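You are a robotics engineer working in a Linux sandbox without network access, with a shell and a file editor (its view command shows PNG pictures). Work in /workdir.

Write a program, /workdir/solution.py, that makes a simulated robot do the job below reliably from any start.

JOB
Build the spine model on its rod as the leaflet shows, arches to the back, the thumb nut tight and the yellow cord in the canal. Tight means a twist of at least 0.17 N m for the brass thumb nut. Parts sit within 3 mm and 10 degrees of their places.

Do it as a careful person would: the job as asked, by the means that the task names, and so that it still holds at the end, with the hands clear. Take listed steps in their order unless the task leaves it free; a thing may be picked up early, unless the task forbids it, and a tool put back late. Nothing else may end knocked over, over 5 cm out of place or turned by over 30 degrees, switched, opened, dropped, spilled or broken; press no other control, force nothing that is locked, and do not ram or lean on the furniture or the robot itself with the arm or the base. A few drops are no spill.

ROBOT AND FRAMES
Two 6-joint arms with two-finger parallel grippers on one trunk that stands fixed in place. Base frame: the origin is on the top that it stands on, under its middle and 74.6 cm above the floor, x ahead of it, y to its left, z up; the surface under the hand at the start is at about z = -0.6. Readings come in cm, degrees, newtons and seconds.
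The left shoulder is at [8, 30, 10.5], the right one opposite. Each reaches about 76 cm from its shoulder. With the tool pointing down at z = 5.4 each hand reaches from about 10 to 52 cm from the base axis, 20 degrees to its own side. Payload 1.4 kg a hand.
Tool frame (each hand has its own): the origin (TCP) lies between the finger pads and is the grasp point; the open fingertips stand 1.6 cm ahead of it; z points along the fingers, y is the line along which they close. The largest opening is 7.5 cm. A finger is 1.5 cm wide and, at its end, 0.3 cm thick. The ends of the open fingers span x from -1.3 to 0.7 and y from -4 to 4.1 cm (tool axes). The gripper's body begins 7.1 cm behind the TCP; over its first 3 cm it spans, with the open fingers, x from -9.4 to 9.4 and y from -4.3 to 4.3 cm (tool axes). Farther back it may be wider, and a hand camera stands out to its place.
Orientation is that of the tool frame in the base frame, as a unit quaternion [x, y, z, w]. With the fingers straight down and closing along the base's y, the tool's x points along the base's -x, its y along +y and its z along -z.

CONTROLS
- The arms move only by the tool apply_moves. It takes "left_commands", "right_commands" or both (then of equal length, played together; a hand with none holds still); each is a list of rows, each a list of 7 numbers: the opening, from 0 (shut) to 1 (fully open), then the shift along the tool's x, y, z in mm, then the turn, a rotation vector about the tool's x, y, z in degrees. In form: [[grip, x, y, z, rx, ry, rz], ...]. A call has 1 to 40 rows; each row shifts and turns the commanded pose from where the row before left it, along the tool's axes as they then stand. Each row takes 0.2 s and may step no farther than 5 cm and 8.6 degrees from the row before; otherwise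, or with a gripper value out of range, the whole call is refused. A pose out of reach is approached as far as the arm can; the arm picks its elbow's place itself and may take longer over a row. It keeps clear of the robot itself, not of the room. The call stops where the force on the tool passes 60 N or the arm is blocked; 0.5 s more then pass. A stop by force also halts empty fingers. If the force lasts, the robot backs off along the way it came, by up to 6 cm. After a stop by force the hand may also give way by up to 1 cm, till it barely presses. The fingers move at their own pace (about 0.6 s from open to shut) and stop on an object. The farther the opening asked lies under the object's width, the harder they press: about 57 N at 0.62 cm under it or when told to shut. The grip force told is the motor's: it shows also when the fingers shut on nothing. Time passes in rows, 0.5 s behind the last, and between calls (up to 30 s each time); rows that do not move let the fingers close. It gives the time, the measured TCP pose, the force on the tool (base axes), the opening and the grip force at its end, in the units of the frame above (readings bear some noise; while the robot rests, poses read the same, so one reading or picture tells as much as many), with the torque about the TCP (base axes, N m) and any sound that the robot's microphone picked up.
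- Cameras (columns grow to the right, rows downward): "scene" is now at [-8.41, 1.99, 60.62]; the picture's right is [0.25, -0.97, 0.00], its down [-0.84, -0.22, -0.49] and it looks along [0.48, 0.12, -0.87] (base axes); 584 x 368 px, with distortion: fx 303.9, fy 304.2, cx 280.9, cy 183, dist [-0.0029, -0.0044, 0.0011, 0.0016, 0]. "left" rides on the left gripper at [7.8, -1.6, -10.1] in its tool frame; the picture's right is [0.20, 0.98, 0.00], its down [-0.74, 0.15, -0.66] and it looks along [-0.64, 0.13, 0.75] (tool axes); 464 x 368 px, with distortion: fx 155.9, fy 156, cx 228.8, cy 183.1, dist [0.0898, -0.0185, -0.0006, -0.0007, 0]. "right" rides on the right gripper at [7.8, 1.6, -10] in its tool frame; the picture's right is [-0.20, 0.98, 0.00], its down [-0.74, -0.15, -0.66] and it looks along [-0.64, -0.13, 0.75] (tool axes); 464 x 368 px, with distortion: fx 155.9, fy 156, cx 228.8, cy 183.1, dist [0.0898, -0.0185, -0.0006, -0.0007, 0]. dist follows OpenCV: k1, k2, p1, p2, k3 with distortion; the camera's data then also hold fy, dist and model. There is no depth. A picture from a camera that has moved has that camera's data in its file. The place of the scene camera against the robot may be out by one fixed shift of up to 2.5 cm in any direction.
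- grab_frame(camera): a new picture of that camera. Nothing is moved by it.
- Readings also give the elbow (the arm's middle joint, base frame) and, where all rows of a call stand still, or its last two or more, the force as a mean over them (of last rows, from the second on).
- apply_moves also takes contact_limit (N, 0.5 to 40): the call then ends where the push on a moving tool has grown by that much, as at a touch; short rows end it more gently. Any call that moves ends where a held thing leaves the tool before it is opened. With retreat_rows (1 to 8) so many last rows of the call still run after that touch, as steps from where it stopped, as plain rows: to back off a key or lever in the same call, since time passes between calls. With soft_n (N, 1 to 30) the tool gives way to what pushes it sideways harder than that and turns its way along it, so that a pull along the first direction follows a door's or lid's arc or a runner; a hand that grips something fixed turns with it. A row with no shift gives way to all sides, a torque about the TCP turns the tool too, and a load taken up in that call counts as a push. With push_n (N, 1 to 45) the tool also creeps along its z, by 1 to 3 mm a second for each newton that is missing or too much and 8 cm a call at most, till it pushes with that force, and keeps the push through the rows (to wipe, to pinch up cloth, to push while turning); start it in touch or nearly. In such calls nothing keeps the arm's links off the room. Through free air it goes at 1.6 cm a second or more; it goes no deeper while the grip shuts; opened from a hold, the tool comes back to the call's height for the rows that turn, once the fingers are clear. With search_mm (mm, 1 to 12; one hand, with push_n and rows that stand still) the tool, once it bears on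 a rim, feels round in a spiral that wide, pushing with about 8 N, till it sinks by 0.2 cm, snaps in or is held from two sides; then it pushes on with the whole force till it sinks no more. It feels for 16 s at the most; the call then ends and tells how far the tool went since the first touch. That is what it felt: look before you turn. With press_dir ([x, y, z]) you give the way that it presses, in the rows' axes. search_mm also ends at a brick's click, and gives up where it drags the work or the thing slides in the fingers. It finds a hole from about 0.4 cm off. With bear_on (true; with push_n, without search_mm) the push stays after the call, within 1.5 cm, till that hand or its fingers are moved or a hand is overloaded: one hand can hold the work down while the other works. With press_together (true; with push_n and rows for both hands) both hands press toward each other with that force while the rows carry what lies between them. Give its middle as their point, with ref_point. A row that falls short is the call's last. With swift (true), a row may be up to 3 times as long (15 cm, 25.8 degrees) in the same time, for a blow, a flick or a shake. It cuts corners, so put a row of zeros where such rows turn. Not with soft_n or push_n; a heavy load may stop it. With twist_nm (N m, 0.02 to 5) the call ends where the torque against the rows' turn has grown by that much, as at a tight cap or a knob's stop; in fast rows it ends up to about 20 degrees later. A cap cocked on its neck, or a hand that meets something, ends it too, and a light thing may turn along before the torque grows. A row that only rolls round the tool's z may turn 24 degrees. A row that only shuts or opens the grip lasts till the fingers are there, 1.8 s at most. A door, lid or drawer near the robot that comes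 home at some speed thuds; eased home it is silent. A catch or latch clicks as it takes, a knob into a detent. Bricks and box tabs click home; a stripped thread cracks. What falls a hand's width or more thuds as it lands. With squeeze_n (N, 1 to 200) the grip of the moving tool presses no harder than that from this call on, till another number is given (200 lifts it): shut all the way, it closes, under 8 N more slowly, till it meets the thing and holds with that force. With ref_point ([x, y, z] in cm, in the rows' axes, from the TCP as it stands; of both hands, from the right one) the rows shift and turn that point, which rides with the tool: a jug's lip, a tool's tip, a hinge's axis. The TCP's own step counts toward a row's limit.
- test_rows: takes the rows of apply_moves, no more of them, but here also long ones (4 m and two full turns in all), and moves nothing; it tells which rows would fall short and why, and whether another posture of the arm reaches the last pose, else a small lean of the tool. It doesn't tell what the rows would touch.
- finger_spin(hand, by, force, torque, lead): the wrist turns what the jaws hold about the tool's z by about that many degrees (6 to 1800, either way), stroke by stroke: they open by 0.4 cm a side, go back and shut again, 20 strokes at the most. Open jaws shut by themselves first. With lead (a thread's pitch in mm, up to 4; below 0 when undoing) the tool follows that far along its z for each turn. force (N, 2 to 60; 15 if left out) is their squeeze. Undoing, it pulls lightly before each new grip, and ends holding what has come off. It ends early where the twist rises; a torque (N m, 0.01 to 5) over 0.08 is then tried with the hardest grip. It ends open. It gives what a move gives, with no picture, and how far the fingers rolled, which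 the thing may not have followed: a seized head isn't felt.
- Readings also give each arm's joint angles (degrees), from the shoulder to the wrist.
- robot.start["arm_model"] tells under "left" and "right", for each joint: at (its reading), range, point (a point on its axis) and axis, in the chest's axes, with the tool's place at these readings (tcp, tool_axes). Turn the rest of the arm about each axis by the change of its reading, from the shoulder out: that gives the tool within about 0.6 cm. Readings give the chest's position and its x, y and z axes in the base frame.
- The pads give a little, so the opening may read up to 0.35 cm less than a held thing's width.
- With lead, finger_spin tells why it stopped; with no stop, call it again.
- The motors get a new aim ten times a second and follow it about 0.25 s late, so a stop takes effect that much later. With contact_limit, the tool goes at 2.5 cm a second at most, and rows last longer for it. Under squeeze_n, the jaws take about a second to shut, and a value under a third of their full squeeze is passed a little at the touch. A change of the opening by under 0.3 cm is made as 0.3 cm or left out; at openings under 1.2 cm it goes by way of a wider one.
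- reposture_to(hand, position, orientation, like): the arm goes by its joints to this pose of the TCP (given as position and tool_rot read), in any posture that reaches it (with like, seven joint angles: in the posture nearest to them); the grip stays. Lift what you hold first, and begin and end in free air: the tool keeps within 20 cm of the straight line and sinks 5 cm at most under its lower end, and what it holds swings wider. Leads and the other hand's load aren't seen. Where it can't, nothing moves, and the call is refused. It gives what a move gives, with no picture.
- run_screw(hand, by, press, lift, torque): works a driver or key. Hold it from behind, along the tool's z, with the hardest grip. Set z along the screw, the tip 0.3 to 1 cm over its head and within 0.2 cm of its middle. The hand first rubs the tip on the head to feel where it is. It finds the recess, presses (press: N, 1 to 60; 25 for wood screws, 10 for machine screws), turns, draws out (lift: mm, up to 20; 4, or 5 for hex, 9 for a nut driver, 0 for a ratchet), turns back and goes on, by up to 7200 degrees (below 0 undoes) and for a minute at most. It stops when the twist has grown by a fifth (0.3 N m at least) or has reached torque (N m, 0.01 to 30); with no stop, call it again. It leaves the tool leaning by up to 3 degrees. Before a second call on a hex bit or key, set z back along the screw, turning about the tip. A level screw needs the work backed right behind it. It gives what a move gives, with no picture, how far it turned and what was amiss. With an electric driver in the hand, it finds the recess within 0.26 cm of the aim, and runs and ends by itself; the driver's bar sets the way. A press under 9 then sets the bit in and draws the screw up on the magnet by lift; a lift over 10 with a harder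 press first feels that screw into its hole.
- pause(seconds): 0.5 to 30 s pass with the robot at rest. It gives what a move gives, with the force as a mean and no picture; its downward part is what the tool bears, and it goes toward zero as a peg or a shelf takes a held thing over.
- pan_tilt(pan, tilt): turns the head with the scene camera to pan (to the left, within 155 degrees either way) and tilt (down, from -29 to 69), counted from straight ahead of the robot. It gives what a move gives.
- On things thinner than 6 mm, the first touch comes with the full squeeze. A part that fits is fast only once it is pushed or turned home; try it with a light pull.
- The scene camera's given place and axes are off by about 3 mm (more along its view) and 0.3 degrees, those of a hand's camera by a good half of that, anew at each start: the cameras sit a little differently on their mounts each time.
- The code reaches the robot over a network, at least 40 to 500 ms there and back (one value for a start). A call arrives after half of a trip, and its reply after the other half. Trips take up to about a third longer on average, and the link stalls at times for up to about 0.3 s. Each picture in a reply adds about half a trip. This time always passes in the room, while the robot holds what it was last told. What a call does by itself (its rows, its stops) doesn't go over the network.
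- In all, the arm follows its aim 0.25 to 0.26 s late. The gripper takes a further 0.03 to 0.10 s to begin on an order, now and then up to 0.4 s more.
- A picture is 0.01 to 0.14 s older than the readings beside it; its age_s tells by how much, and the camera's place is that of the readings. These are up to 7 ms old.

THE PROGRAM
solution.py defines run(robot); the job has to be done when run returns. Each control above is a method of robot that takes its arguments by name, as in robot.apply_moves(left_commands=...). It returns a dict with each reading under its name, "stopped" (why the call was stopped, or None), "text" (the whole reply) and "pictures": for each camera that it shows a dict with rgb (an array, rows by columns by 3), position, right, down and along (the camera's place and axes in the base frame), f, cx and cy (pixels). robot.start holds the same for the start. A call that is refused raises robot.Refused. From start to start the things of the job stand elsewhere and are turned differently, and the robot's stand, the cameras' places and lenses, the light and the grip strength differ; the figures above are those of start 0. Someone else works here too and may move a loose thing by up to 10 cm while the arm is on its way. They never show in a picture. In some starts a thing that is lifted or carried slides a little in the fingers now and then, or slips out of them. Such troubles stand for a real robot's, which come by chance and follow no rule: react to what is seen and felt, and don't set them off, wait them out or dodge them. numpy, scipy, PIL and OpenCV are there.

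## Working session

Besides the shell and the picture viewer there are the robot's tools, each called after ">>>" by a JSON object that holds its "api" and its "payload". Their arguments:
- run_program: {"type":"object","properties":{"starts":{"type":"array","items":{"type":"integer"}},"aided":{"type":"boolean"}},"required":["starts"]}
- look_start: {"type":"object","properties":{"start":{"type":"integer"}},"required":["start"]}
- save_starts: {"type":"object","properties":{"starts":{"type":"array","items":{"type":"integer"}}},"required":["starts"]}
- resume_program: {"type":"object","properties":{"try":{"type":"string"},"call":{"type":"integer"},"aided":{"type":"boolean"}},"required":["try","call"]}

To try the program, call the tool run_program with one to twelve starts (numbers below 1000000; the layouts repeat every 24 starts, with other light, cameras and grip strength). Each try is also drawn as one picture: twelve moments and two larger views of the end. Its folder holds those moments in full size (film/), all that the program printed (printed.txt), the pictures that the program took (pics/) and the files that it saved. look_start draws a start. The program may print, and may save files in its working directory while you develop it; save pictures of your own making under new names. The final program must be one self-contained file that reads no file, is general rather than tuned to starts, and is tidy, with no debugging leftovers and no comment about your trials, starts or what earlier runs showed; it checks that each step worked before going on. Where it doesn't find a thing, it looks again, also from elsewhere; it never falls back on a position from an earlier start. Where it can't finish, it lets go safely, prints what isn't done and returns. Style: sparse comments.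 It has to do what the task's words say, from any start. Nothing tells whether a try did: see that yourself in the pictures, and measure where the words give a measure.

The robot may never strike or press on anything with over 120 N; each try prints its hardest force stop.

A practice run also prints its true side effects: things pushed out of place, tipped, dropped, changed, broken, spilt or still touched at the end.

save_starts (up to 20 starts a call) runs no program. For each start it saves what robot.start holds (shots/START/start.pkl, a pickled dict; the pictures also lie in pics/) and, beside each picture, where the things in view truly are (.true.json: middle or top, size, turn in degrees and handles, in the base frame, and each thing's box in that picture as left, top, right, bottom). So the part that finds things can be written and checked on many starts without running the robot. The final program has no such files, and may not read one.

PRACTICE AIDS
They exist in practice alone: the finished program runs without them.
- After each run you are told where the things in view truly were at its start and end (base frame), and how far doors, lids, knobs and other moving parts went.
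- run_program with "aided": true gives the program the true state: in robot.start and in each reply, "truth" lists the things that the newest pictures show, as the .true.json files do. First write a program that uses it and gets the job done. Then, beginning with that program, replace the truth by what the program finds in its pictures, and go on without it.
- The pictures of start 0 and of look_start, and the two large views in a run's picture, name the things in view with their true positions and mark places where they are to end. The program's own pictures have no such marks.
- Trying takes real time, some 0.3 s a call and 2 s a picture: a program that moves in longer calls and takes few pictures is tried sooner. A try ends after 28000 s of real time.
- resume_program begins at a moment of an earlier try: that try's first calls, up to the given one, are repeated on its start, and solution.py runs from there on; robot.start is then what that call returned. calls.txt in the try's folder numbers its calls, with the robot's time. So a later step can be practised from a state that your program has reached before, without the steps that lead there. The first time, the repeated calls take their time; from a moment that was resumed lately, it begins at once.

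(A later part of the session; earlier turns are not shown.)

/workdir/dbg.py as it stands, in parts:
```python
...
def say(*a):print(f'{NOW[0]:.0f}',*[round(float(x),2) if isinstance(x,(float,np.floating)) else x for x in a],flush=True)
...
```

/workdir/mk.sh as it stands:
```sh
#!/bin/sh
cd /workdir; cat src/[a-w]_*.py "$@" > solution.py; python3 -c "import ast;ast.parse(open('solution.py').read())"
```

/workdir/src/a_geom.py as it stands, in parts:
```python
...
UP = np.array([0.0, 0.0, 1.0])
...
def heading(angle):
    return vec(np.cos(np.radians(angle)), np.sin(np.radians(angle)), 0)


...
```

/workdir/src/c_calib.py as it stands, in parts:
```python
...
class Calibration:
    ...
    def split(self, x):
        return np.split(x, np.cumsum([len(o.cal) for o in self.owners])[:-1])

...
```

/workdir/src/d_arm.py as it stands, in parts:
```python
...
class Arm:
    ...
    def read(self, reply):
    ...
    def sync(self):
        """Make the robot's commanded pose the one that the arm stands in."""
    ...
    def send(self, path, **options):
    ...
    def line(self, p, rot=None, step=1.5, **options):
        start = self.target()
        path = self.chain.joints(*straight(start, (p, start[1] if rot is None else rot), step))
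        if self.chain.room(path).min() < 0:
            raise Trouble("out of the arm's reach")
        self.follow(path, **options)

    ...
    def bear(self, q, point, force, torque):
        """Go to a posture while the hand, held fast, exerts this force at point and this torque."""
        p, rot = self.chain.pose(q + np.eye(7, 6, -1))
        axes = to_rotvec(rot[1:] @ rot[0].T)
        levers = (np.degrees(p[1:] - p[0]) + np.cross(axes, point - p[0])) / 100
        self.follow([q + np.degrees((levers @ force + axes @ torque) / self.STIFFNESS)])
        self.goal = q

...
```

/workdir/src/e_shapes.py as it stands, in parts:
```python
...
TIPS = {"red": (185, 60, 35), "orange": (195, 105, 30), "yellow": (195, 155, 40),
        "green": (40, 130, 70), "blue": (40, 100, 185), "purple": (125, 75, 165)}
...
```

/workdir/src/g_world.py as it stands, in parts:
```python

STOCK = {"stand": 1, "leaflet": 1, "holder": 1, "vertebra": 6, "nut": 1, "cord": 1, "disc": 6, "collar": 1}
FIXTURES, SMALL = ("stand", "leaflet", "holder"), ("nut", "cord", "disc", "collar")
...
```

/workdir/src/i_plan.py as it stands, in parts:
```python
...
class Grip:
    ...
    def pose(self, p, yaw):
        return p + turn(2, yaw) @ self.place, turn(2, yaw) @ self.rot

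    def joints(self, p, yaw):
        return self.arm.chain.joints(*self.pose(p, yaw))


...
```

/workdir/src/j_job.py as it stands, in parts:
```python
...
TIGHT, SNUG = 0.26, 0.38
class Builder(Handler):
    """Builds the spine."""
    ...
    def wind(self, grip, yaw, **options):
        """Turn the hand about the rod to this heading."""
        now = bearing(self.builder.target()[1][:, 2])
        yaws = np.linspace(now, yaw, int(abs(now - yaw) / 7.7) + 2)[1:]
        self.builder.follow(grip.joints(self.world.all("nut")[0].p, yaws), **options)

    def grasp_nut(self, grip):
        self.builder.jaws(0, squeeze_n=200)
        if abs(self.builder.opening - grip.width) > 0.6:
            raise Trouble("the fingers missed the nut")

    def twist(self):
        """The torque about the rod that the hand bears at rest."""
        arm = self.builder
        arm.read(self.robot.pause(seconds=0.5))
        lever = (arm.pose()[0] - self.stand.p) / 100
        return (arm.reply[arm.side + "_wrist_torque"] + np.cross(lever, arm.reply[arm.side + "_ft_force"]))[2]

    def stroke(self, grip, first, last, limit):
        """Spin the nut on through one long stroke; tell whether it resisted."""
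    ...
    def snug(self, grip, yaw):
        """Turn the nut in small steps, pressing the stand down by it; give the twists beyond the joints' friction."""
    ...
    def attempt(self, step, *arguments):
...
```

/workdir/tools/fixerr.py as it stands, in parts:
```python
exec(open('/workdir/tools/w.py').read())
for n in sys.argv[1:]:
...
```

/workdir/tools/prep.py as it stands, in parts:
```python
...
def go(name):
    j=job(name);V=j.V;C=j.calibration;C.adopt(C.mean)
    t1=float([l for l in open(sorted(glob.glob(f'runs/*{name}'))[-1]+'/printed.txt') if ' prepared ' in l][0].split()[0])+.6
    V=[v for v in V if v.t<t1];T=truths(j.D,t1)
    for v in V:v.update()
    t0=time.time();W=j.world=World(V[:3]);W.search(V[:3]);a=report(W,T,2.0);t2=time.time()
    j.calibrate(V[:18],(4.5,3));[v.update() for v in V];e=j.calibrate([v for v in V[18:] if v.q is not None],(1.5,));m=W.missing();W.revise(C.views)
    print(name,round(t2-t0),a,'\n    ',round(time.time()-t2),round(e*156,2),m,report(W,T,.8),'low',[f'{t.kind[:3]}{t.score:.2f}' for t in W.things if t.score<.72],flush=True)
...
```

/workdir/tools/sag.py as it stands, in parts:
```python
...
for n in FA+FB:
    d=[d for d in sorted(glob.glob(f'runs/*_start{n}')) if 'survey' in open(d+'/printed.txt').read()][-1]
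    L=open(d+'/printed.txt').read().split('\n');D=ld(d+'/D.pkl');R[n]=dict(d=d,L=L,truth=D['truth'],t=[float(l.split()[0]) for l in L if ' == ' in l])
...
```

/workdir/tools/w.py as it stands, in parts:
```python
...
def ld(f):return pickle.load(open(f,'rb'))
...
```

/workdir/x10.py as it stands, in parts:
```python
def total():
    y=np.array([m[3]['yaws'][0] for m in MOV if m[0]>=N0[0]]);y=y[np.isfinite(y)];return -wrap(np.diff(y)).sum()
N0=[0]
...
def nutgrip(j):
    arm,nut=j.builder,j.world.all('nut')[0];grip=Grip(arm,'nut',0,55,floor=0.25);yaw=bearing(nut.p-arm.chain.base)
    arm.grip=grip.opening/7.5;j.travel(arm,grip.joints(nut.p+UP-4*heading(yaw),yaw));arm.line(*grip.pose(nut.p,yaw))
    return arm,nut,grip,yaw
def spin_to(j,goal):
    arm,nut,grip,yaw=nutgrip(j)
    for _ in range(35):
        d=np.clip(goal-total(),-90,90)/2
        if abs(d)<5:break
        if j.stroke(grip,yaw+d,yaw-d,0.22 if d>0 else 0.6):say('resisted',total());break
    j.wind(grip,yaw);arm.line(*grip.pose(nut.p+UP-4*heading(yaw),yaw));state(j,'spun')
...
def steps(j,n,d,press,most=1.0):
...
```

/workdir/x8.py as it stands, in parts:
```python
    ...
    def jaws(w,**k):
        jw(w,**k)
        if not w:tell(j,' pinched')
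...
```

View /workdir/v/a.png

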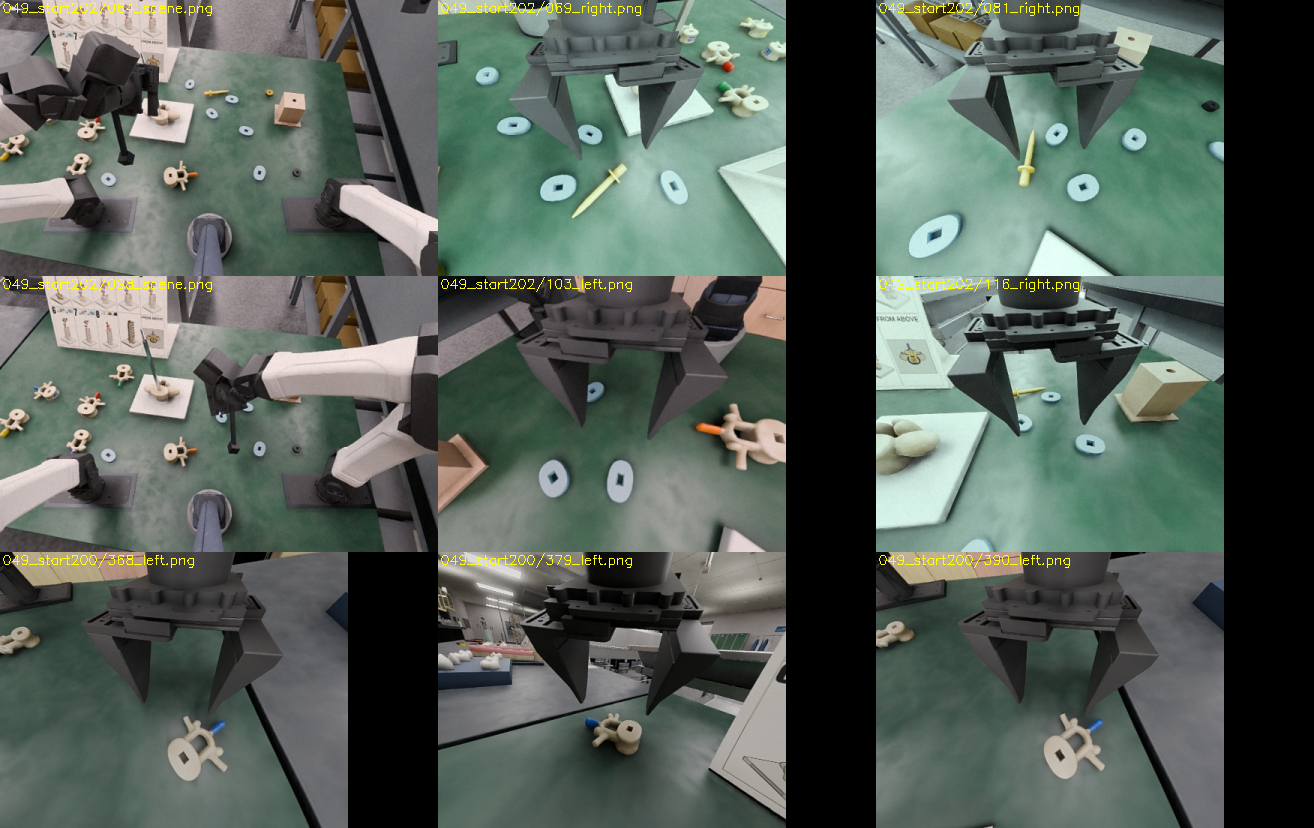

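```bash
cd /workdir && for n in 200 201 202 203 205; do awk '{printf "%s", ($4=="apply_moves"?"m":$4=="grab_frame"?"G":$4=="reposture_to"?"R":$4=="pause"?"p":"T")}' runs/049_start$n/calls.txt | python3 -c "
import sys,re
s=sys.stdin.read();m=max(re.findall(r'(?:mmmmR)+',s),key=len);print($n,$n%24,len(m)//5,[len(x)//2 for x in re.findall(r'(?:mp){2,}',s)])"; done
cat > /tmp/t.py <<'EOF'
exec(open('/workdir/tools/w.py').read())
A=[27,49,53,68,70,76,96,104,108,109,110,117,119];B=[54,82,98,105,111,112,113,115,127,138]
cols=list(TIPS)
for fam,L in(('a',A),('b',B)):
  for n in L:
    ds=[d for d in sorted(glob.glob(f'runs/*_start{n}')) if os.path.exists(d+'/D.pkl') and 'prepared' in open(d+'/printed.txt').read()]
    D=ld(ds[-1]+'/D.pkl');Z={}
    for t,T in D['truth']:
        for i,x in enumerate(T[:-1]):
            if 'disc' in x['name'] and 'vertebra' in T[i+1]['name'] and x['centre'][2]>4:
                k=cols.index(T[i+1]['name'].split()[0])
                if k==0 or i and T[i-1]['name'].split()[0]==cols[k-1]:Z[k]=x['centre'][2]
    lv=[int(round((Z[k]-5.5)/3.25)) if k in Z else None for k in range(6)]
    if lv.count(None)==1:lv[lv.index(None)]=15-sum(x for x in lv if x is not None)
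    print(fam,n,n%24,'level of disc k',lv,'parity',None if None in lv else sum(a>b for a,b in itertools.combinations(lv,2)))
EOF
python3 /tmp/t.py
```

```text
200 8 20 [16]
201 9 21 [18, 18, 13]
202 10 21 [18, 18, 18, 4]
203 11 20 [18, 5]
205 13 20 [18]
a 27 3 level of disc k [4, 1, 3, 2, 5, 0] parity 9
a 49 1 level of disc k [1, 3, 0, 5, 4, 2] parity 6
a 53 5 level of disc k [5, 0, 2, 3, 1, 4] parity 7
a 68 20 level of disc k [3, 0, 4, 2, 1, 5] parity 6
a 70 22 level of disc k [0, 2, 3, 1, 4, 5] parity 2
a 76 4 level of disc k [1, 5, 4, 0, 3, 2] parity 9
a 96 0 level of disc k [2, 0, 5, 4, 1, 3] parity 7
a 104 8 level of disc k [0, 5, 1, 4, 2, 3] parity 6
a 108 12 level of disc k [3, 4, 5, 2, 1, 0] parity 12
a 109 13 level of disc k [2, 3, 4, 1, 0, 5] parity 7
a 110 14 level of disc k [2, 1, 4, 0, 3, 5] parity 5
a 117 21 level of disc k [1, 3, 4, 0, 2, 5] parity 5
a 119 23 level of disc k [2, 3, 5, 4, 1, 0] parity 10
b 54 6 level of disc k [0, 4, 1, 5, 2, 3] parity 5
b 82 10 level of disc k [1, 0, 5, 3, 4, 2] parity 6
b 98 2 level of disc k [0, 1, 5, 2, 3, 4] parity 3
b 105 9 level of disc k [4, 3, 5, 1, 2, 0] parity 12
b 111 15 level of disc k [2, 4, 3, 0, 5, 1] parity 8
b 112 16 level of disc k [3, 4, 1, 2, 5, 0] parity 9
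b 113 17 level of disc k [0, 5, 3, 2, 1, 4] parity 7
b 115 19 level of disc k [2, 4, 3, 0, 5, 1] parity 8
b 127 7 level of disc k [4, 5, 1, 3, 0, 2] parity 11
b 138 18 level of disc k [4, 3, 0, 2, 5, 1] parity 9
```

```bash
cd /workdir; cat > /tmp/t.py <<'EOF'
exec(open('/workdir/tools/w.py').read())
A=[27,49,53,68,70,76,96,104,108,109,110,117,119];B=[54,82,98,105,111,112,113,115,127,138]
for fam,L in(('a',A),('b',B)):
  for n in L:
    ds=[d for d in sorted(glob.glob(f'runs/*_start{n}')) if os.path.exists(d+'/D.pkl') and 'prepared' in open(d+'/printed.txt').read()]
    D=ld(ds[-1]+'/D.pkl');F={};E={}
    for t,T in D['truth']:
        for x in T:F.setdefault(x['name'],x);E[x['name']]=x
    if n in(27,54):print(F['brass thumb nut'],E['brass thumb nut'],E['black collar'],E.get('spine stand'))
    z0=F['brass thumb nut']['centre'][2]-.7
    print(fam,n,[ (F[k]['size'],F[k].get('tilt')) for k in('brass thumb nut','black collar')],[round(E[k]['centre'][2]-z0,2) for k in('brass thumb nut','black collar','purple tipped vertebra','red tipped vertebra','spine stand') if k in E],E['spine stand']['size'] if 'spine stand' in E else '')
EOF
python3 /tmp/t.py; grep -n '"nut"' src/e_shapes.py
```

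```text
{'name': 'brass thumb nut', 'centre': [53.1, -10.9, -0.1], 'size': [2.5, 2.5, 1.4], 'yaw': 68.0, 'tilt': 0, 'foot_top_z': [-0.8, 0.6]} {'name': 'brass thumb nut', 'centre': [33.4, 18.6, 25.6], 'size': [2.5, 2.5, 1.4], 'yaw': 137.0, 'tilt': 0, 'foot_top_z': [24.9, 26.3]} {'name': 'black collar', 'centre': [33.3, 18.7, 24.4], 'size': [2.2, 2.2, 0.9], 'yaw': -49.0, 'tilt': 0, 'foot_top_z': [24.0, 24.9]} {'name': 'spine stand', 'centre': [34.6, 18.6, 12.9], 'size': [17.0, 15.0, 27.3], 'yaw': -88.0, 'tilt': 0, 'foot_top_z': [-0.8, 26.5]}
a 27 [([2.5, 2.5, 1.4], 0), ([2.2, 2.2, 0.9], 0)] [26.4, 25.2, 23.7, 7.7, 13.7] [17.0, 15.0, 27.3]
a 49 [([2.5, 2.5, 1.4], 0), ([2.2, 2.2, 0.9], 0)] [26.3, 25.2, 23.6, 7.6, 13.6] [17.0, 15.0, 27.3]
a 53 [([2.5, 2.5, 1.4], 0), ([2.2, 2.2, 0.9], 0)] [26.3, 25.2, 23.7, 7.7, 13.6] [17.0, 15.0, 27.3]
a 68 [([2.5, 2.5, 1.4], 0), ([2.2, 2.2, 0.9], 0)] [26.3, 25.2, 23.7, 7.6, 13.6] [17.0, 15.0, 27.3]
a 70 [([2.5, 2.5, 1.4], 0), ([2.2, 2.2, 0.9], 0)] [26.3, 25.2, 23.7, 7.6, 13.6] [17.0, 15.0, 27.3]
a 76 [([2.5, 2.5, 1.4], 0), ([2.2, 2.2, 0.9], 0)] [26.3, 25.2, 23.7, 7.7, 13.6] [17.0, 15.0, 27.3]
a 96 [([2.5, 2.5, 1.4], 0), ([2.2, 2.2, 0.9], 0)] [26.4, 25.2, 23.7, 7.7, 13.7] [17.0, 15.0, 27.3]
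a 104 [([2.5, 2.5, 1.4], 0), ([2.2, 2.2, 0.9], 0)] [26.3, 25.2, 23.7, 7.7, 13.6] [17.0, 15.0, 27.3]
a 108 [([2.5, 2.5, 1.4], 0), ([2.2, 2.2, 0.9], 0)] [26.3, 25.2, 23.7, 7.6, 13.6] [17.0, 15.0, 27.3]
a 109 [([2.5, 2.5, 1.4], 0), ([2.2, 2.2, 0.9], 0)] [26.4, 25.2, 23.7, 7.7, 13.7] [17.0, 15.0, 27.3]
a 110 [([2.5, 2.5, 1.4], 0), ([2.2, 2.2, 0.9], 0)] [26.3, 25.2, 23.7, 7.7, 13.6] [17.0, 15.0, 27.3]
a 117 [([2.5, 2.5, 1.4], 0), ([2.2, 2.2, 0.9], 0)] [26.3, 25.2, 23.7, 7.6, 13.6] [17.0, 15.0, 27.3]
a 119 [([2.5, 2.5, 1.4], 0), ([2.2, 2.2, 0.9], 0)] [26.4, 25.2, 23.7, 7.7, 13.7] [17.0, 15.0, 27.3]
{'name': 'brass thumb nut', 'centre': [7.0, -4.6, 0.2], 'size': [2.5, 2.5, 1.4], 'yaw': 114.0, 'tilt': 0, 'foot_top_z': [-0.5, 0.9]} {'name': 'brass thumb nut', 'centre': [36.6, 17.6, 25.8], 'size': [2.5, 2.5, 1.4], 'yaw': 7.0, 'tilt': 0, 'foot_top_z': [25.1, 26.5]} {'name': 'black collar', 'centre': [36.5, 17.6, 24.6], 'size': [2.2, 2.2, 0.9], 'yaw': 104.0, 'tilt': 0, 'foot_top_z': [24.2, 25.1]} {'name': 'spine stand', 'centre': [37.8, 17.4, 13.2], 'size': [17.0, 15.0, 27.3], 'yaw': -97.0, 'tilt': 0, 'foot_top_z': [-0.5, 26.8]}
b 54 [([2.5, 2.5, 1.4], 0), ([2.2, 2.2, 0.9], 0)] [26.3, 25.1, 23.6, 7.7, 13.7] [17.0, 15.0, 27.3]
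b 82 [([2.5, 2.5, 1.4], 0), ([2.2, 2.2, 0.9], 0)] [26.3, 25.2, 23.6, 7.6, 13.6] [17.0, 15.0, 27.3]
b 98 [([2.5, 2.5, 1.4], 0), ([2.2, 2.2, 0.9], 0)] [26.3, 25.1, 23.6, 7.6, 13.6] [17.0, 15.0, 27.3]
b 105 [([2.5, 2.5, 1.4], 0), ([2.2, 2.2, 0.9], 0)] [26.3, 25.1, 23.6, 7.6, 13.6] [17.0, 15.0, 27.3]
b 111 [([2.5, 2.5, 1.4], 0), ([2.2, 2.2, 0.9], 0)] [26.3, 25.1, 23.6, 7.6, 13.6] [17.0, 15.0, 27.3]
b 112 [([2.5, 2.5, 1.4], 0), ([2.2, 2.2, 0.9], 0)] [26.3, 25.2, 23.7, 7.7, 13.7] [17.0, 15.0, 27.3]
b 113 [([2.5, 2.5, 1.4], 0), ([2.2, 2.2, 0.9], 0)] [26.2, 25.1, 23.6, 7.6, 13.6] [17.0, 15.0, 27.3]
b 115 [([2.5, 2.5, 1.4], 0), ([2.2, 2.2, 0.9], 0)] [26.3, 25.1, 23.6, 7.6, 13.6] [17.0, 15.0, 27.3]
b 127 [([2.5, 2.5, 1.4], 0), ([2.2, 2.2, 0.9], 0)] [26.3, 25.2, 23.6, 7.7, 13.7] [17.0, 15.0, 27.3]
b 138 [([2.5, 2.5, 1.4], 0), ([2.2, 2.2, 0.9], 0)] [26.3, 25.1, 23.6, 7.6, 13.6] [17.0, 15.0, 27.3]
112:HANDICAP = {"disc": 0.06, "nut": 0.09, "collar": 0.06, "cord": 0.05}
```

```bash
cd /workdir && cat x10.py rs.sh; cat tools/turns.py
```

```text
def total():
    y=np.array([m[3]['yaws'][0] for m in MOV if m[0]>=N0[0]]);y=y[np.isfinite(y)];return -wrap(np.diff(y)).sum()
N0=[0]
def state(j,what=''):
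    S=sorted(j.builder.reply['stack'],key=lambda t:t['centre'][2])
    say(what,'tot',total(),'tilt',''.join('%x'%t['tilt'] for t in S),'yaw',*['%d'%wrap(t['yaw']+90-round(j.stand.yaw),180) for t in S[:-1]],'z',S[-2]['foot_top_z'],S[-1]['foot_top_z'])
def nutgrip(j):
    arm,nut=j.builder,j.world.all('nut')[0];grip=Grip(arm,'nut',0,55,floor=0.25);yaw=bearing(nut.p-arm.chain.base)
    arm.grip=grip.opening/7.5;j.travel(arm,grip.joints(nut.p+UP-4*heading(yaw),yaw));arm.line(*grip.pose(nut.p,yaw))
    return arm,nut,grip,yaw
def spin_to(j,goal):
    arm,nut,grip,yaw=nutgrip(j)
    for _ in range(35):
        d=np.clip(goal-total(),-90,90)/2
        if abs(d)<5:break
        if j.stroke(grip,yaw+d,yaw-d,0.22 if d>0 else 0.6):say('resisted',total());break
    j.wind(grip,yaw);arm.line(*grip.pose(nut.p+UP-4*heading(yaw),yaw));state(j,'spun')
def wiggle(j,kind='purple'):
    arm,t=j.builder,j.world.all(kind)[0];g=Grip(arm,kind,0,55);y=j.stand.yaw
    arm.grip=g.opening/7.5;j.travel(arm,g.joints(t.p+UP-5*heading(y),y));arm.line(*g.pose(t.p,y));arm.jaws(0,squeeze_n=30);state(j,'gripped');f=j.twist()
    for d in(4,8,0,-4,-8,0):arm.line(*g.pose(t.p,y+d));state(j,'twist %d %.2f'%(d,j.twist()-f))
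    arm.jaws(g.opening);arm.shift(UP-5*heading(y));state(j,'free')
def yaws(j):
    S=j.builder.reply['stack'];z=min(t['centre'][2] for t in S if 'red' in t['name']);Y=np.full(13,np.nan)
    for t in S:
        if 'nut' not in t['name']:Y[min(round((t['centre'][2]-z)/1.62)+1,12)]=t['yaw']
    return Y
def test(j,kind,press=0):
    arm,t=j.builder,j.world.all(kind)[0];g=Grip(arm,kind,0,67);y=j.stand.yaw;p=t.p-0.7*UP
    arm.grip=g.opening/7.5;j.travel(arm,g.joints(p-5*heading(y),y));arm.line(*g.pose(p,y));arm.jaws(0,squeeze_n=60 if press else 25);Y=[]
    for d in(3,-3,0):arm.line(*g.pose(p,y+d));Y.append(yaws(j))
    say(kind,'moved',*['%.0f'%v for v in wrap(Y[0]-Y[1])])
    if press:
        for f in(5,-press,0):arm.bear(g.joints(p,y),p,f*UP,0*UP);state(j,'press %d'%f)
    arm.jaws(g.opening);arm.shift(-5*heading(y));state(j,'free')
def steps(j,n,d,press,most=1.0):
    arm,nut,grip,yaw=nutgrip(j);y=yaw+n*d/2
    j.wind(grip,y+7*np.sign(d));j.wind(grip,y);f=j.twist();j.grasp_nut(grip);F=[];t=0
    try:
        for s in range(n+1):
            arm.bear(grip.joints(nut.p,y-s*d),nut.p,-press*UP,0*UP);t=j.twist()-f;F.append('%d:%d'%(total(),100*t))
            if abs(t)>most:break
        arm.send([arm.q])
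    except Trouble as e:say(e)
    say('steps',press,*F);arm.jaws(grip.opening);arm.sync();j.wind(grip,yaw);arm.line(*grip.pose(nut.p+UP-4*heading(yaw),yaw))
def clamp(j,kind='green'):
    arm,t=j.builder,j.world.all(kind)[0];g=Grip(arm,kind,0,67);y=j.stand.yaw;p=t.p-0.7*UP
    arm.grip=g.opening/7.5;j.travel(arm,g.joints(p-5*heading(y),y));arm.line(*g.pose(p,y));arm.jaws(0,squeeze_n=25);Y=[];T=[]
    for d in(4,-4,0):arm.line(*g.pose(p,y+d));Y.append(yaws(j));T.append(j.twist())
    say(total(),kind,'moved',*['%.0f'%v for v in wrap(Y[0]-Y[1])],'T',(T[1]-T[0])/2)
    arm.jaws(g.opening);arm.shift(-5*heading(y))
def swift(j):
    arm,nut,grip,yaw=nutgrip(j);j.wind(grip,yaw+48);j.grasp_nut(grip);path=grip.joints(nut.p,yaw+np.array([24,0,-24,-48]))
    arm.read(j.robot.apply_moves(**{arm.side+'_commands':arm.rows(path).tolist()},swift=True));arm.aim=arm.goal=path[-1]
    arm.jaws(grip.opening);arm.sync();j.wind(grip,yaw);arm.line(*grip.pose(nut.p+UP-4*heading(yaw),yaw));state(j,'swift')
#!/bin/sh
# rs.sh RUN STATECALL script.py : solution.py that starts from a saved state; script defines go(j)
cd /workdir; python3 - "$@" > /tmp/rs.py <<'P'
import sys,glob,base64
d=sorted(glob.glob(f'/workdir/runs/*{sys.argv[1]}'))[-1]
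print('import base64\nS=pickle.loads(base64.b64decode(%r))'%base64.b64encode(open(f'{d}/S{sys.argv[2]}.pkl','rb').read()))
print('''def main(robot):
    j=Builder(robot);j.calibration.adopt(np.concatenate(S['cals']))
    W=j.world=World.__new__(World);W.middle,W.yaw,W.refuted,W.things=S['middle'],S['yaw'],[],[]
    for t in S['things']:x=Thing('disc',[0,0,0]);x.__dict__.update(t);W.things.append(x)
    j.top=S['top'];j.builder=j.arms[S['builder']=='right']
    for a,m in zip(j.arms,S.get('mids',[])):a.middle=m
    for a in j.arms:a.sync();a.grip=min(a.opening/7.5,1)
    go(j)''')
P
./mk.sh dbg.py /tmp/rs.py $3
exec(open('tools/w.py').read())
P=[];ims=[]
for n in sys.argv[1:]:
    d=os.path.dirname(sorted(glob.glob(f'runs/*_start{n}/S*.pkl'))[-1]);c=[int(l.split()[-1]) for l in open(d+'/printed.txt') if '== tighten' in l]
    if not c:continue
    j=job(d[5:],c[0]);s=ld(d+f'/S{c[0]}.pkl')['builder'];arm=j.arms[s=='right'];tot=0;last=None;f0=None;P=[];y0=None
    for i,name,kw,r in j.D['mov']:
        if i<c[0] or 'yaws' not in r:continue
        y=r['yaws'][0]
        if np.isfinite(y):
            if last is not None:tot+=wrap(last-y)
            else:y0=y
            last=y
        arm.read(r)
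        if 'twist_nm' in kw:f0=None
        if name=='pause' and kw['seconds']==.5:
            t=(r[s+'_wrist_torque']+np.cross((arm.pose()[0]-j.stand.p)/100,r[s+'_ft_force']))[2]
            if f0 is None:f0=t
            else:P.append((tot,t-f0,(0,0,255)))
    if P and y0 is not None:print(n,s[0],'y0',y0,'end',last,'tot',tot,'first',P[0][0],'max %.2f'%max(p[1] for p in P));ims.append(scatter(P+[(tot-200,-.1,(255,255,255)),(tot+10,.8,(255,255,255))],n,300,200))
mont(ims,5)
```

```bash
cd /workdir && cat > /tmp/g.py <<'EOF'
def main(robot):
    j=Builder(robot);j.attempt(j.prepare);j.top=25.7;j.attempt(j.mount,'nut');N0[0]=j.robot.n
    arm,nut,grip,yaw=nutgrip(j);log=[]
    for k in range(85):
        nut.p[2]=min(25.7,26.1-total()/3600)
        r=j.stroke(grip,yaw+48,yaw-48,0.2);log.append(int(total()))
        if r:
            z=[t['foot_top_z'] for t in arm.reply['stack']];t0=total();f=j.snug(grip,yaw);say('resisted',t0,z,total(),np.array(f))
            if max(f)>SNUG:break
    say(log[::8])
    j.wind(grip,yaw);arm.line(*grip.pose(nut.p+UP-4*heading(yaw),yaw))
    steps(j,16,-4,10);steps(j,16,-4,10);steps(j,16,4,10,.5);steps(j,18,4,10,.5)
EOF
cat x10.py /tmp/g.py > x11.py; ./mk.sh dbg.py x11.py
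```

```text
(no output)
```

>>> {"api": "run_program", "payload": {"starts": [111,117], "aided": true}}

```text
start 111: the program ran to its end; ended at 627 s after 390 calls; force stops 0; side effects: none; picture: runs/050_start111/film.png
truly, at the start (base frame, cm): spinal disc middle [53.7, -31.6, -0.4], turned 20.0 degrees; red tipped vertebra middle [39.8, 16.0, 0.4], turned -76.0 degrees; spinal disc middle [36.8, -55.5, -0.4], turned 14.0 degrees; orange tipped vertebra middle [20.0, -3.8, 0.4], turned -41.0 degrees; spinal disc middle [25.7, -30.1, -0.4], turned -159.0 degrees; yellow tipped vertebra middle [19.7, 33.7, 0.4], turned 55.0 degrees; spinal disc middle [55.1, -14.3, -0.4], turned -39.0 degrees; green tipped vertebra middle [41.4, 4.1, 0.4], turned 86.0 degrees; spinal disc middle [24.1, -58.0, -0.4], turned 2.0 degrees; blue tipped vertebra middle [36.7, 31.0, 0.4], turned -69.0 degrees; spinal disc middle [49.0, -23.8, -0.4], turned 29.0 degrees; purple tipped vertebra middle [25.6, 14.2, 0.3], turned 160.0 degrees; black collar middle [38.9, -32.0, -0.4], turned 72.0 degrees; spinal cord model middle [59.6, -50.0, 0.0], turned -169.0 degrees; brass thumb nut middle [28.7, -47.4, -0.1], turned 85.0 degrees; leaflet middle [59.7, 15.7, 12.4], turned -81.0 degrees
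truly, at the end (base frame, cm): spinal disc middle [53.7, -31.6, -0.4], turned 20.0 degrees; red tipped vertebra middle [39.8, 16.0, 0.4], turned -76.0 degrees; spinal disc middle [36.8, -55.5, -0.4], turned 14.0 degrees; orange tipped vertebra middle [20.0, -3.8, 0.4], turned -41.0 degrees; spinal disc middle [25.7, -30.1, -0.4], turned -159.0 degrees; yellow tipped vertebra middle [19.7, 33.7, 0.4], turned 55.0 degrees; spinal disc middle [55.1, -14.3, -0.4], turned -39.0 degrees; green tipped vertebra middle [41.4, 4.1, 0.4], turned 86.0 degrees; spinal disc middle [24.1, -58.0, -0.4], turned 2.0 degrees; blue tipped vertebra middle [36.7, 31.0, 0.4], turned -69.0 degrees; spinal disc middle [49.0, -23.8, -0.4], turned 29.0 degrees; purple tipped vertebra middle [25.6, 14.2, 0.3], turned 160.0 degrees; black collar middle [38.9, -32.0, -0.4], turned 72.0 degrees; spinal cord model middle [59.6, -50.0, 0.0], turned -169.0 degrees; brass thumb nut middle [35.8, -12.0, 25.5], turned 137.0 degrees; spine stand middle [37.0, -12.0, 12.8], turned -89.0 degrees

start 117: the program ran to its end; ended at 676 s after 410 calls; force stops 0; side effects: none; picture: runs/050_start117/film.png
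truly, at the start (base frame, cm): spinal disc middle [36.8, -6.6, 0.0], turned -92.0 degrees; red tipped vertebra middle [42.1, 54.2, 0.8], turned -47.0 degrees; spinal disc middle [14.6, -8.4, 0.0], turned 141.0 degrees; orange tipped vertebra middle [28.6, 36.1, 0.8], turned 0.0 degrees; spinal disc middle [30.5, -20.2, 0.0], turned 0.0 degrees; yellow tipped vertebra middle [24.6, 64.0, 0.8], turned -27.0 degrees; spinal disc middle [26.1, 6.2, 0.0], turned 134.0 degrees; green tipped vertebra middle [41.7, 37.9, 0.8], turned -48.0 degrees; spinal disc middle [9.0, 5.5, 0.0], turned -123.0 degrees; blue tipped vertebra middle [37.6, 71.3, 0.8], turned -5.0 degrees; spinal disc middle [21.1, -24.8, 0.0], turned -178.0 degrees; purple tipped vertebra middle [21.6, 50.4, 0.7], turned 82.0 degrees; black collar middle [23.3, 19.0, 0.0], turned 93.0 degrees; spinal cord model middle [52.7, -3.6, 0.4], turned -121.0 degrees; brass thumb nut middle [44.9, 5.7, 0.3], turned 122.0 degrees; spine stand middle [35.4, 20.1, 13.2], turned -90.0 degrees
truly, at the end (base frame, cm): spinal disc middle [36.8, -6.6, 0.0], turned -92.0 degrees; red tipped vertebra middle [42.1, 54.2, 0.8], turned -47.0 degrees; spinal disc middle [14.6, -8.4, 0.0], turned 141.0 degrees; orange tipped vertebra middle [28.6, 36.1, 0.8], turned 0.0 degrees; spinal disc middle [30.5, -20.2, 0.0], turned 0.0 degrees; yellow tipped vertebra middle [24.6, 64.0, 0.8], turned -27.0 degrees; spinal disc middle [26.1, 6.2, 0.0], turned 134.0 degrees; green tipped vertebra middle [41.7, 37.9, 0.8], turned -48.0 degrees; spinal disc middle [9.0, 5.5, 0.0], turned -123.0 degrees; blue tipped vertebra middle [37.6, 71.3, 0.8], turned -5.0 degrees; spinal disc middle [21.1, -24.8, 0.0], turned -178.0 degrees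; purple tipped vertebra middle [21.6, 50.4, 0.7], turned 82.0 degrees; black collar middle [23.3, 19.0, 0.0], turned 93.0 degrees; spinal cord model middle [52.7, -3.6, 0.4], turned -121.0 degrees; brass thumb nut middle [34.2, 20.0, 25.9], turned 148.0 degrees; spine stand middle [35.4, 20.1, 13.2], turned -90.0 degrees
```

```bash
cd /workdir; for n in 111 117; do grep -E "resisted|steps|^[0-9]+ \[" runs/050_start$n/printed.txt | cut -c1-260; done
```

```text
432 resisted 2152.0 [[24.8, 26.2]] 2162.0 [ 0.   -0.26  0.12  0.15  0.3   0.47]
432 [99, 868, 1635]
477 steps 10 2162:3 2159:-23 2154:-26 2150:-22 2146:-16 2142:-8 2138:-11 2134:-5 2130:-8 2126:-2 2122:-3 2118:-1 2113:-3 2110:-2 2105:-4 2101:-3 2097:-5
524 steps 10 2097:9 2094:-1 2090:4 2086:1 2083:2 2079:0 2074:1 2071:1 2067:5 2062:0 2059:1 2055:1 2051:2 2048:5 2043:2 2040:2 2036:6
571 steps 10 2036:-7 2040:0 2044:4 2048:-1 2053:0 2057:5 2061:6 2066:3 2069:-2 2074:-1 2078:-1 2082:0 2086:2 2090:0 2094:3 2098:1 2103:-3
622 steps 10 2103:-2 2106:0 2110:-1 2114:3 2118:-1 2122:4 2126:2 2130:4 2134:1 2138:2 2142:7 2146:2 2150:3 2154:9 2158:17 2162:34 2164:43 2167:49 2169:58
468 resisted 2153.0 [[25.2, 26.6]] 2160.0 [ 0.   -0.29 -0.08 -0.23 -0.26 -0.05  0.05  0.17  0.24  0.36  0.49]
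468 [95, 815, 1534]
515 steps 10 2160:0 2156:-21 2153:-21 2148:-16 2144:-12 2131:-3 2126:5 2122:1 2118:1 2114:0 2110:0 2106:3 2102:2 2098:2 2094:1 2090:0 2085:1
566 steps 10 2086:7 2083:0 2079:-2 2075:1 2072:-3 2068:-1 2064:0 2062:2 2073:-2 2069:1 2065:0 2061:-3 2056:-1 2053:1 2049:-8 2044:-5 2041:-4
616 steps 10 2040:-2 2044:-2 2048:2 2052:3 2056:0 2059:1 2064:0 2067:0 2072:2 2075:0 2080:1 2084:8 2088:-1 2092:-1 2095:-3 2100:2 2103:1
671 steps 10 2104:2 2107:4 2111:10 2115:10 2119:10 2123:8 2127:1 2131:7 2135:13 2139:14 2142:17 2146:13 2147:13 2147:0 2147:-12 2143:-6 2144:11 2148:17 2152:16
```

```bash
cd /workdir; for r in 042_start111 043_start117 044_start111 046_start117 048_start111; do echo "## $r"; grep -vE '!!|^ *$|hover|probe|look|pick|put|track' runs/$r/printed.txt | cut -c1-230 | tail -14; done
```

```text
## 042_start111
754 == mount nut call 2
779   seat [-0.06 -0.03 26.23] 25.66 [2.3, 2.1, 4.6]
784 == log call 22
784 == tighten call 22
1074 snug 0.19
1126 snug 0.13
1149 snug 0.58
1193 undo [ 0.17 -0.11 -0.11 -0.01 -0.08 -0.04 -0.07 -0.08 -0.07 -0.05 -0.08 -0.06 -0.06 -0.07 -0.1   0.01 -0.04 -0.03]
1236 == tighten call 316
1316 snug 0.19
1367 snug 0.24
1394 snug 0.4
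1395 end 3.1
## 043_start117
746 == mount nut call 2
785   seat [-0.16 -0.02 26.31] 25.66 [1.6, -0.3, 2.5]
791 == log call 31
791 == tighten call 31
1110 snug 0.37
1158 undo [ 0.23  0.21  0.31  0.19 -0.04 -0.16 -0.23 -0.19 -0.19 -0.13 -0.15 -0.14 -0.18 -0.13 -0.08 -0.07 -0.07 -0.11]
1202 == tighten call 259
1289 snug 0.34
1290 end 3.16
## 044_start111
972 twist -4 0.09 tot 1444.0 tilt 0001111111110 yaw 0 1 1 1 2 1 2 1 1 1 -2 -18 z [23.9, 24.9] [25.0, 26.4]
974 twist -8 0.16 tot 1444.0 tilt 0001111111220 yaw 0 1 1 1 2 1 2 1 1 1 -6 -22 z [23.9, 24.9] [25.0, 26.4]
976 twist 0 -0.02 tot 1444.0 tilt 0001111111220 yaw 0 1 1 1 2 1 2 1 1 1 2 -14 z [23.9, 24.9] [25.0, 26.4]
979 free tot 1444.0 tilt 0011111112220 yaw 0 1 1 1 2 1 2 1 1 1 2 -14 z [23.9, 24.9] [25.0, 26.4]
1079 resisted 2315.0
1082 spun tot 2315.0 tilt 0000000000000 yaw -1 0 0 0 1 0 0 -1 -1 -1 0 -17 z [23.9, 24.8] [24.8, 26.2]
1175 spun tot 1450.0 tilt 0001111111220 yaw 0 1 1 1 2 1 2 1 1 1 1 -15 z [23.9, 24.9] [25.0, 26.4]
1224 spun tot 999.0 tilt 0111111111220 yaw 0 1 1 1 2 1 2 1 1 1 2 -15 z [23.9, 24.9] [25.1, 26.5]
1368 resisted 2323.0
1370 spun tot 2323.0 tilt 0000000000000 yaw 0 1 1 1 1 0 1 0 0 0 0 -16 z [23.9, 24.8] [24.8, 26.2]
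1634 spun tot -197.0 tilt 0111111122220 yaw 0 1 1 1 2 1 2 1 1 1 1 -15 z [23.9, 24.9] [25.4, 26.8]
1881 resisted 2128.0
1884 spun tot 2128.0 tilt 0000000000000 yaw 0 1 1 1 1 0 1 0 0 0 0 -16 z [23.9, 24.8] [24.8, 26.2]
1884 end 3.42
## 046_start117
981 spun tot 1401.0 tilt 00000000000000 yaw 1 0 1 0 1 1 0 -1 1 0 2 2 70 z [24.3, 25.3] [25.4, 26.8]
989 purple moved 0 0 0 0 0 0 0 0 0 0 0 5 6
992 free tot 1401.0 tilt 00000000000000 yaw 1 0 1 0 1 1 0 -1 1 0 2 3 71 z [24.3, 25.2] [25.4, 26.8]
999 green moved 0 0 0 0 0 0 0 6 5 5 6 6 6
1002 free tot 1401.0 tilt 00000000000000 yaw 1 0 1 0 1 1 0 0 1 0 1 2 70 z [24.3, 25.2] [25.4, 26.8]
1010 orange moved 0 0 0 5 6 5 5 5 5 5 5 5 5
1012 free tot 1401.0 tilt 00000000000000 yaw 2 2 5 0 0 1 0 0 1 0 1 2 70 z [24.3, 25.2] [25.4, 26.8]
1103 resisted 2138.0
1106 spun tot 2138.0 tilt 00000000000000 yaw 2 2 5 0 0 1 0 0 1 0 1 2 69 z [24.3, 25.2] [25.2, 26.6]
1113 purple moved 3 3 3 3 3 3 3 3 3 4 5 5 5
1116 free tot 2138.0 tilt 00000000000000 yaw 2 1 4 -1 -1 0 -1 -1 0 -1 1 2 69 z [24.3, 25.2] [25.2, 26.6]
1123 green moved 5 6 6 6 5 5 6 6 5 6 6 5 5
1126 free tot 2138.0 tilt 00000000000000 yaw 1 0 3 -2 -1 0 -2 -2 0 -1 0 1 68 z [24.3, 25.2] [25.2, 26.6]
1126 end 2.02
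## 048_start111
1081 2130.0 green moved nan 0 0 0 1 0 0 7 7 7 8 7 7 T 0.06
1098 spun tot 2060.0 tilt 0000000000000 yaw -1 0 0 1 1 1 0 -1 0 -1 0 -16 z [23.9, 24.9] [24.9, 26.3]
1111 swift tot 2156.0 tilt 0000000000000 yaw -1 0 0 1 1 0 0 -1 -1 -1 0 -17 z [23.9, 24.8] [24.8, 26.2]
1132 steps 10 2156:-13 2159:-4 2163:-8 2167:-9 2171:-8 2175:0 2179:0
1159 spun tot 2300.0 tilt 0000000000000 yaw -1 0 0 0 0 -1 -2 -3 -3 -3 -2 -20 z [23.9, 24.8] [24.8, 26.2]
1170 2299.0 green moved nan 0 3 2 3 3 3 7 7 7 7 7 7 T 0.18
1209 steps 10 2299:5 2306:14 2312:16 2320:16 2327:17 2334:12 2341:11 2348:14 2355:15 2362:13 2369:17 2377:15 2384:11
1246 steps 10 2384:-13 2387:12 2391:16 2395:11 2399:16 2403:10 2406:12 2410:13 2415:18 2418:14 2422:12 2425:62
1261 2425.0 green moved nan 4 3 4 4 4 4 4 4 4 4 4 4 T 0.18
1279 the right arm stopped: stopped in row 1 (right hand): the arm was blocked; the commanded pose is now the measured one
1279 steps 28 2425:-22 2425:2
1295 2425.0 green moved nan 4 4 4 3 4 4 4 4 4 4 3 4 T 0.23
1329 steps 10 2425:6 2424:-6 2423:-12 2422:-10 2421:-8 2420:-11 2420:-11 2418:-12 2417:-9 2416:-15 2415:-10
1333 end 3.14
```

```bash
cd /workdir && sed -i "s#d=os.path.dirname(sorted(glob.glob(f'runs/\*_start{n}/S\*.pkl'))\[-1\])#d=os.path.dirname([f for f in sorted(glob.glob(f'runs/*_start{n}/S*.pkl')) if f<'runs/042'][-1])#" tools/turns.py && python3 tools/turns.py 108 109 110 117 119 138 127 105 111 113 115
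```

```text
108 l y0 51.0 end 31.0 tot 2180.0 first 2135.0 max 0.58
109 l y0 -18.0 end -31.0 tot 2173.0 first 2131.0 max 0.39
110 r y0 137.0 end 117.0 tot 2180.0 first 2132.0 max 0.41
117 l y0 132.0 end 125.0 tot 2167.0 first 2132.0 max 0.39
119 l y0 102.0 end 71.0 tot 2191.0 first 2144.0 max 0.38
138 r y0 -26.0 end -175.0 tot 2309.0 first 2172.0 max 0.38
127 r y0 50.0 end -152.0 tot 2362.0 first 2253.0 max 0.42
105 l y0 -28.0 end 72.0 tot 2420.0 first 2316.0 max 0.74
111 r y0 146.0 end -116.0 tot 2422.0 first 2309.0 max 0.44
113 l y0 172.0 end -78.0 tot 2410.0 first 2270.0 max 0.71
115 l y0 -140.0 end 16.0 tot 2364.0 first 2213.0 max 0.62
```

View /workdir/v/a.png

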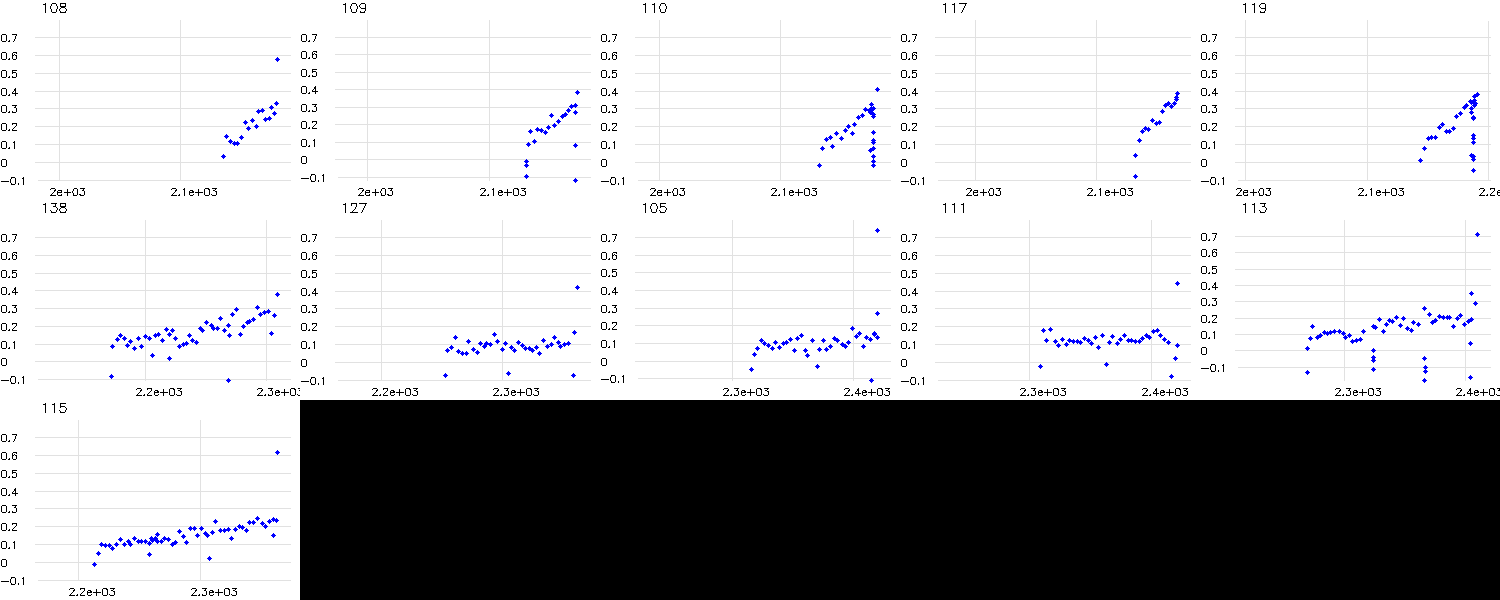

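```bash
cd /workdir && for d in runs/03[6-9]_* runs/04[01]_* runs/049_*; do awk '{printf "%s", ($4=="apply_moves"?"m":$4=="grab_frame"?"G":$4=="reposture_to"?"R":$4=="pause"?"p":"T")}' $d/calls.txt | python3 -c "
import sys,re
s=sys.stdin.read();n=int('$d'.split('start')[1]);L=[len(x)//2 for x in re.findall(r'(?:mp){2,}',s)]
if L:print(n,'b' if n%24 in(2,6,7,9,10,15,16,17,18,19) else 'a',L,end='; ')"; done
```

```text
53 a [9]; 54 b [14, 9]; 68 a [9]; 70 a [10]; 76 a [12]; 82 b [11]; 104 a [9]; 112 b [14, 14, 9]; 96 a [14]; 98 b [14, 14, 14]; 112 b [14, 14, 11, 2]; 108 a [18]; 109 a [18, 4]; 110 a [18, 15]; 127 b [18, 18, 3]; 138 b [18, 18, 16]; 105 b [18, 18, 4]; 111 b [18, 18, 4]; 113 b [18, 18, 18, 5]; 115 b [18, 18, 18, 3]; 117 a [17]; 119 a [18, 14]; 200 a [16]; 201 b [18, 18, 13]; 202 b [18, 18, 18, 4]; 203 a [18, 5]; 205 a [18]; 
```

```bash
cd /workdir && cat > /tmp/t.py <<'EOF'
exec(open('/workdir/tools/w.py').read())
A=[27,49,53,68,70,76,96,104,108,109,110,117,119];B=[54,82,98,105,111,112,113,115,127,138]
for fam,L in(('a',A),('b',B)):
  for n in L:
    ds=[d for d in sorted(glob.glob(f'runs/*_start{n}')) if d<'runs/042' and os.path.exists(d+'/D.pkl') and 'prepared' in open(d+'/printed.txt').read()]
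    D=ld(ds[-1]+'/D.pkl');S={}
    feet=[x['foot_top_z'][0] for x in D['truth'][0][1]];z0=np.mean(feet)
    for t,T in D['truth']:
        st=sorted([x for x in T if x['centre'][2]>4.5 and any(k in x['name'] for k in('disc','vert','collar'))],key=lambda x:x['centre'][2])
        ok=[]
        for x in st:
            if x['foot_top_z'][0]<(ok[-1]['foot_top_z'][1] if ok else z0+5.7)+.3:ok.append(x)
        if ok:S[len(ok)]=S.get(len(ok),[])+[ok]
    o=S.get(12,S.get(11))
    o=o[-1] if o else []
    print(fam,n,*[''.join('%x'%x['tilt'] for x in S[k][-1]) if k in S else '-' for k in (1,2,4,6,8,12)],'|',*['%.1f'%(x['centre'][2]-z0) for x in o[::2]])
EOF
python3 /tmp/t.py
```

```text
a 27 0 00 0000 000000 00000000 000000000004 | 6.1 9.4 12.7 15.9 19.1 22.2
a 49 0 00 0000 000000 00000000 - | 6.0 9.3 12.6 15.8 19.0 22.2
a 53 0 00 0000 000000 00000000 000000000003 | 6.0 9.3 12.5 15.8 19.0 22.1
a 68 0 00 0000 000000 00000000 000000000002 | 6.1 9.3 12.6 15.9 19.0 22.2
a 70 0 00 0000 000000 00000000 000000000003 | 6.1 9.3 12.6 15.9 19.0 22.2
a 76 0 00 0000 000000 00000000 000000000003 | 6.1 9.4 12.6 15.9 19.1 22.2
a 96 0 00 0000 000000 00000000 - | 6.1 9.4 12.7 15.9 19.1 22.2
a 104 0 00 0000 000000 00000000 - | 6.1 9.4 12.6 15.9 19.1 22.2
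a 108 0 00 0000 000000 00000000 000000000003 | 6.1 9.3 12.6 15.9 19.0 22.2
a 109 0 00 0000 000000 00000000 000000000003 | 6.1 9.4 12.7 15.9 19.1 22.2
a 110 0 00 0000 000000 00000000 - | 6.1 9.4 12.6 15.9 19.0 22.2
a 117 0 00 0000 000000 00000000 000000000004 | 6.1 9.3 12.6 15.8 19.0 22.2
a 119 0 00 0000 000000 00000000 - | 6.1 9.4 12.7 15.9 19.1 22.2
b 54 0 00 0000 000000 00000111 000001111113 | 6.0 9.3 12.6 15.8 19.0 22.2
b 82 0 00 0000 000000 00000000 000000000003 | 6.1 9.4 12.7 15.9 19.1 22.2
b 98 0 00 0000 000000 00000000 - | 6.1 9.4 12.7 15.9 19.1 22.2
b 105 0 00 0000 000000 00001111 000011111113 | 6.1 9.4 12.7 15.9 19.1 22.3
b 111 0 00 0000 000000 00000011 000011111111 | 6.1 9.4 12.7 15.9 19.1 22.3
b 112 0 00 0000 000000 00000000 000000000003 | 6.1 9.4 12.7 15.9 19.1 22.3
b 113 0 00 0000 000000 00001111 001111111113 | 6.0 9.3 12.6 15.9 19.1 22.2
b 115 0 00 0000 000000 00000000 - | 6.1 9.3 12.6 15.9 19.0 22.2
b 127 0 00 0000 000000 00000000 000000000003 | 6.1 9.4 12.7 15.9 19.1 22.2
b 138 0 00 0000 000000 00000000 000000000000 | 6.0 9.2 12.5 15.8 18.9 22.1
```

```bash
cd /workdir && cat > /tmp/g.py <<'EOF'
def steps(j,n,d,press,most=1.0):
    arm,nut,grip,yaw=nutgrip(j);y=yaw+n*d/2
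    j.wind(grip,y+7*np.sign(d));j.wind(grip,y);f=j.twist();j.grasp_nut(grip);F=[];t=0;Z=[]
    try:
        for s in range(n+1):
            arm.bear(grip.joints(nut.p,y-s*d),nut.p,-press*UP,-np.clip(t,-.26,.26)*UP*(s>1));t=j.twist()-f;F.append('%d:%d'%(total()%1000,100*t));Z.append(arm.reply[arm.side+'_ft_force'][2])
            if abs(t)>most:break
        arm.send([arm.q])
    except Trouble as e:say(e)
    say('steps',press,'Fz',np.mean(Z),*F,'stack yaw',arm.reply['yaws'][1]);arm.jaws(grip.opening);arm.sync();j.wind(grip,yaw);arm.line(*grip.pose(nut.p+UP-4*heading(yaw),yaw))
def go(j):
    j.rod_known=True;j.attempt(j.mount,'nut');N0[0]=j.robot.n
    spin_to(j,2250)
    steps(j,9,9,0,.4);steps(j,9,8,0,.4);steps(j,14,3,0,.4)
    steps(j,8,-3,0);steps(j,12,3,-6,.4);steps(j,8,-3,-6);steps(j,12,3,20,.5);steps(j,8,-3,20)
EOF
cat x10.py /tmp/g.py > /tmp/x.py; ./rs.sh 041_start111 411 /tmp/x.py
```

```text
(no output)
```

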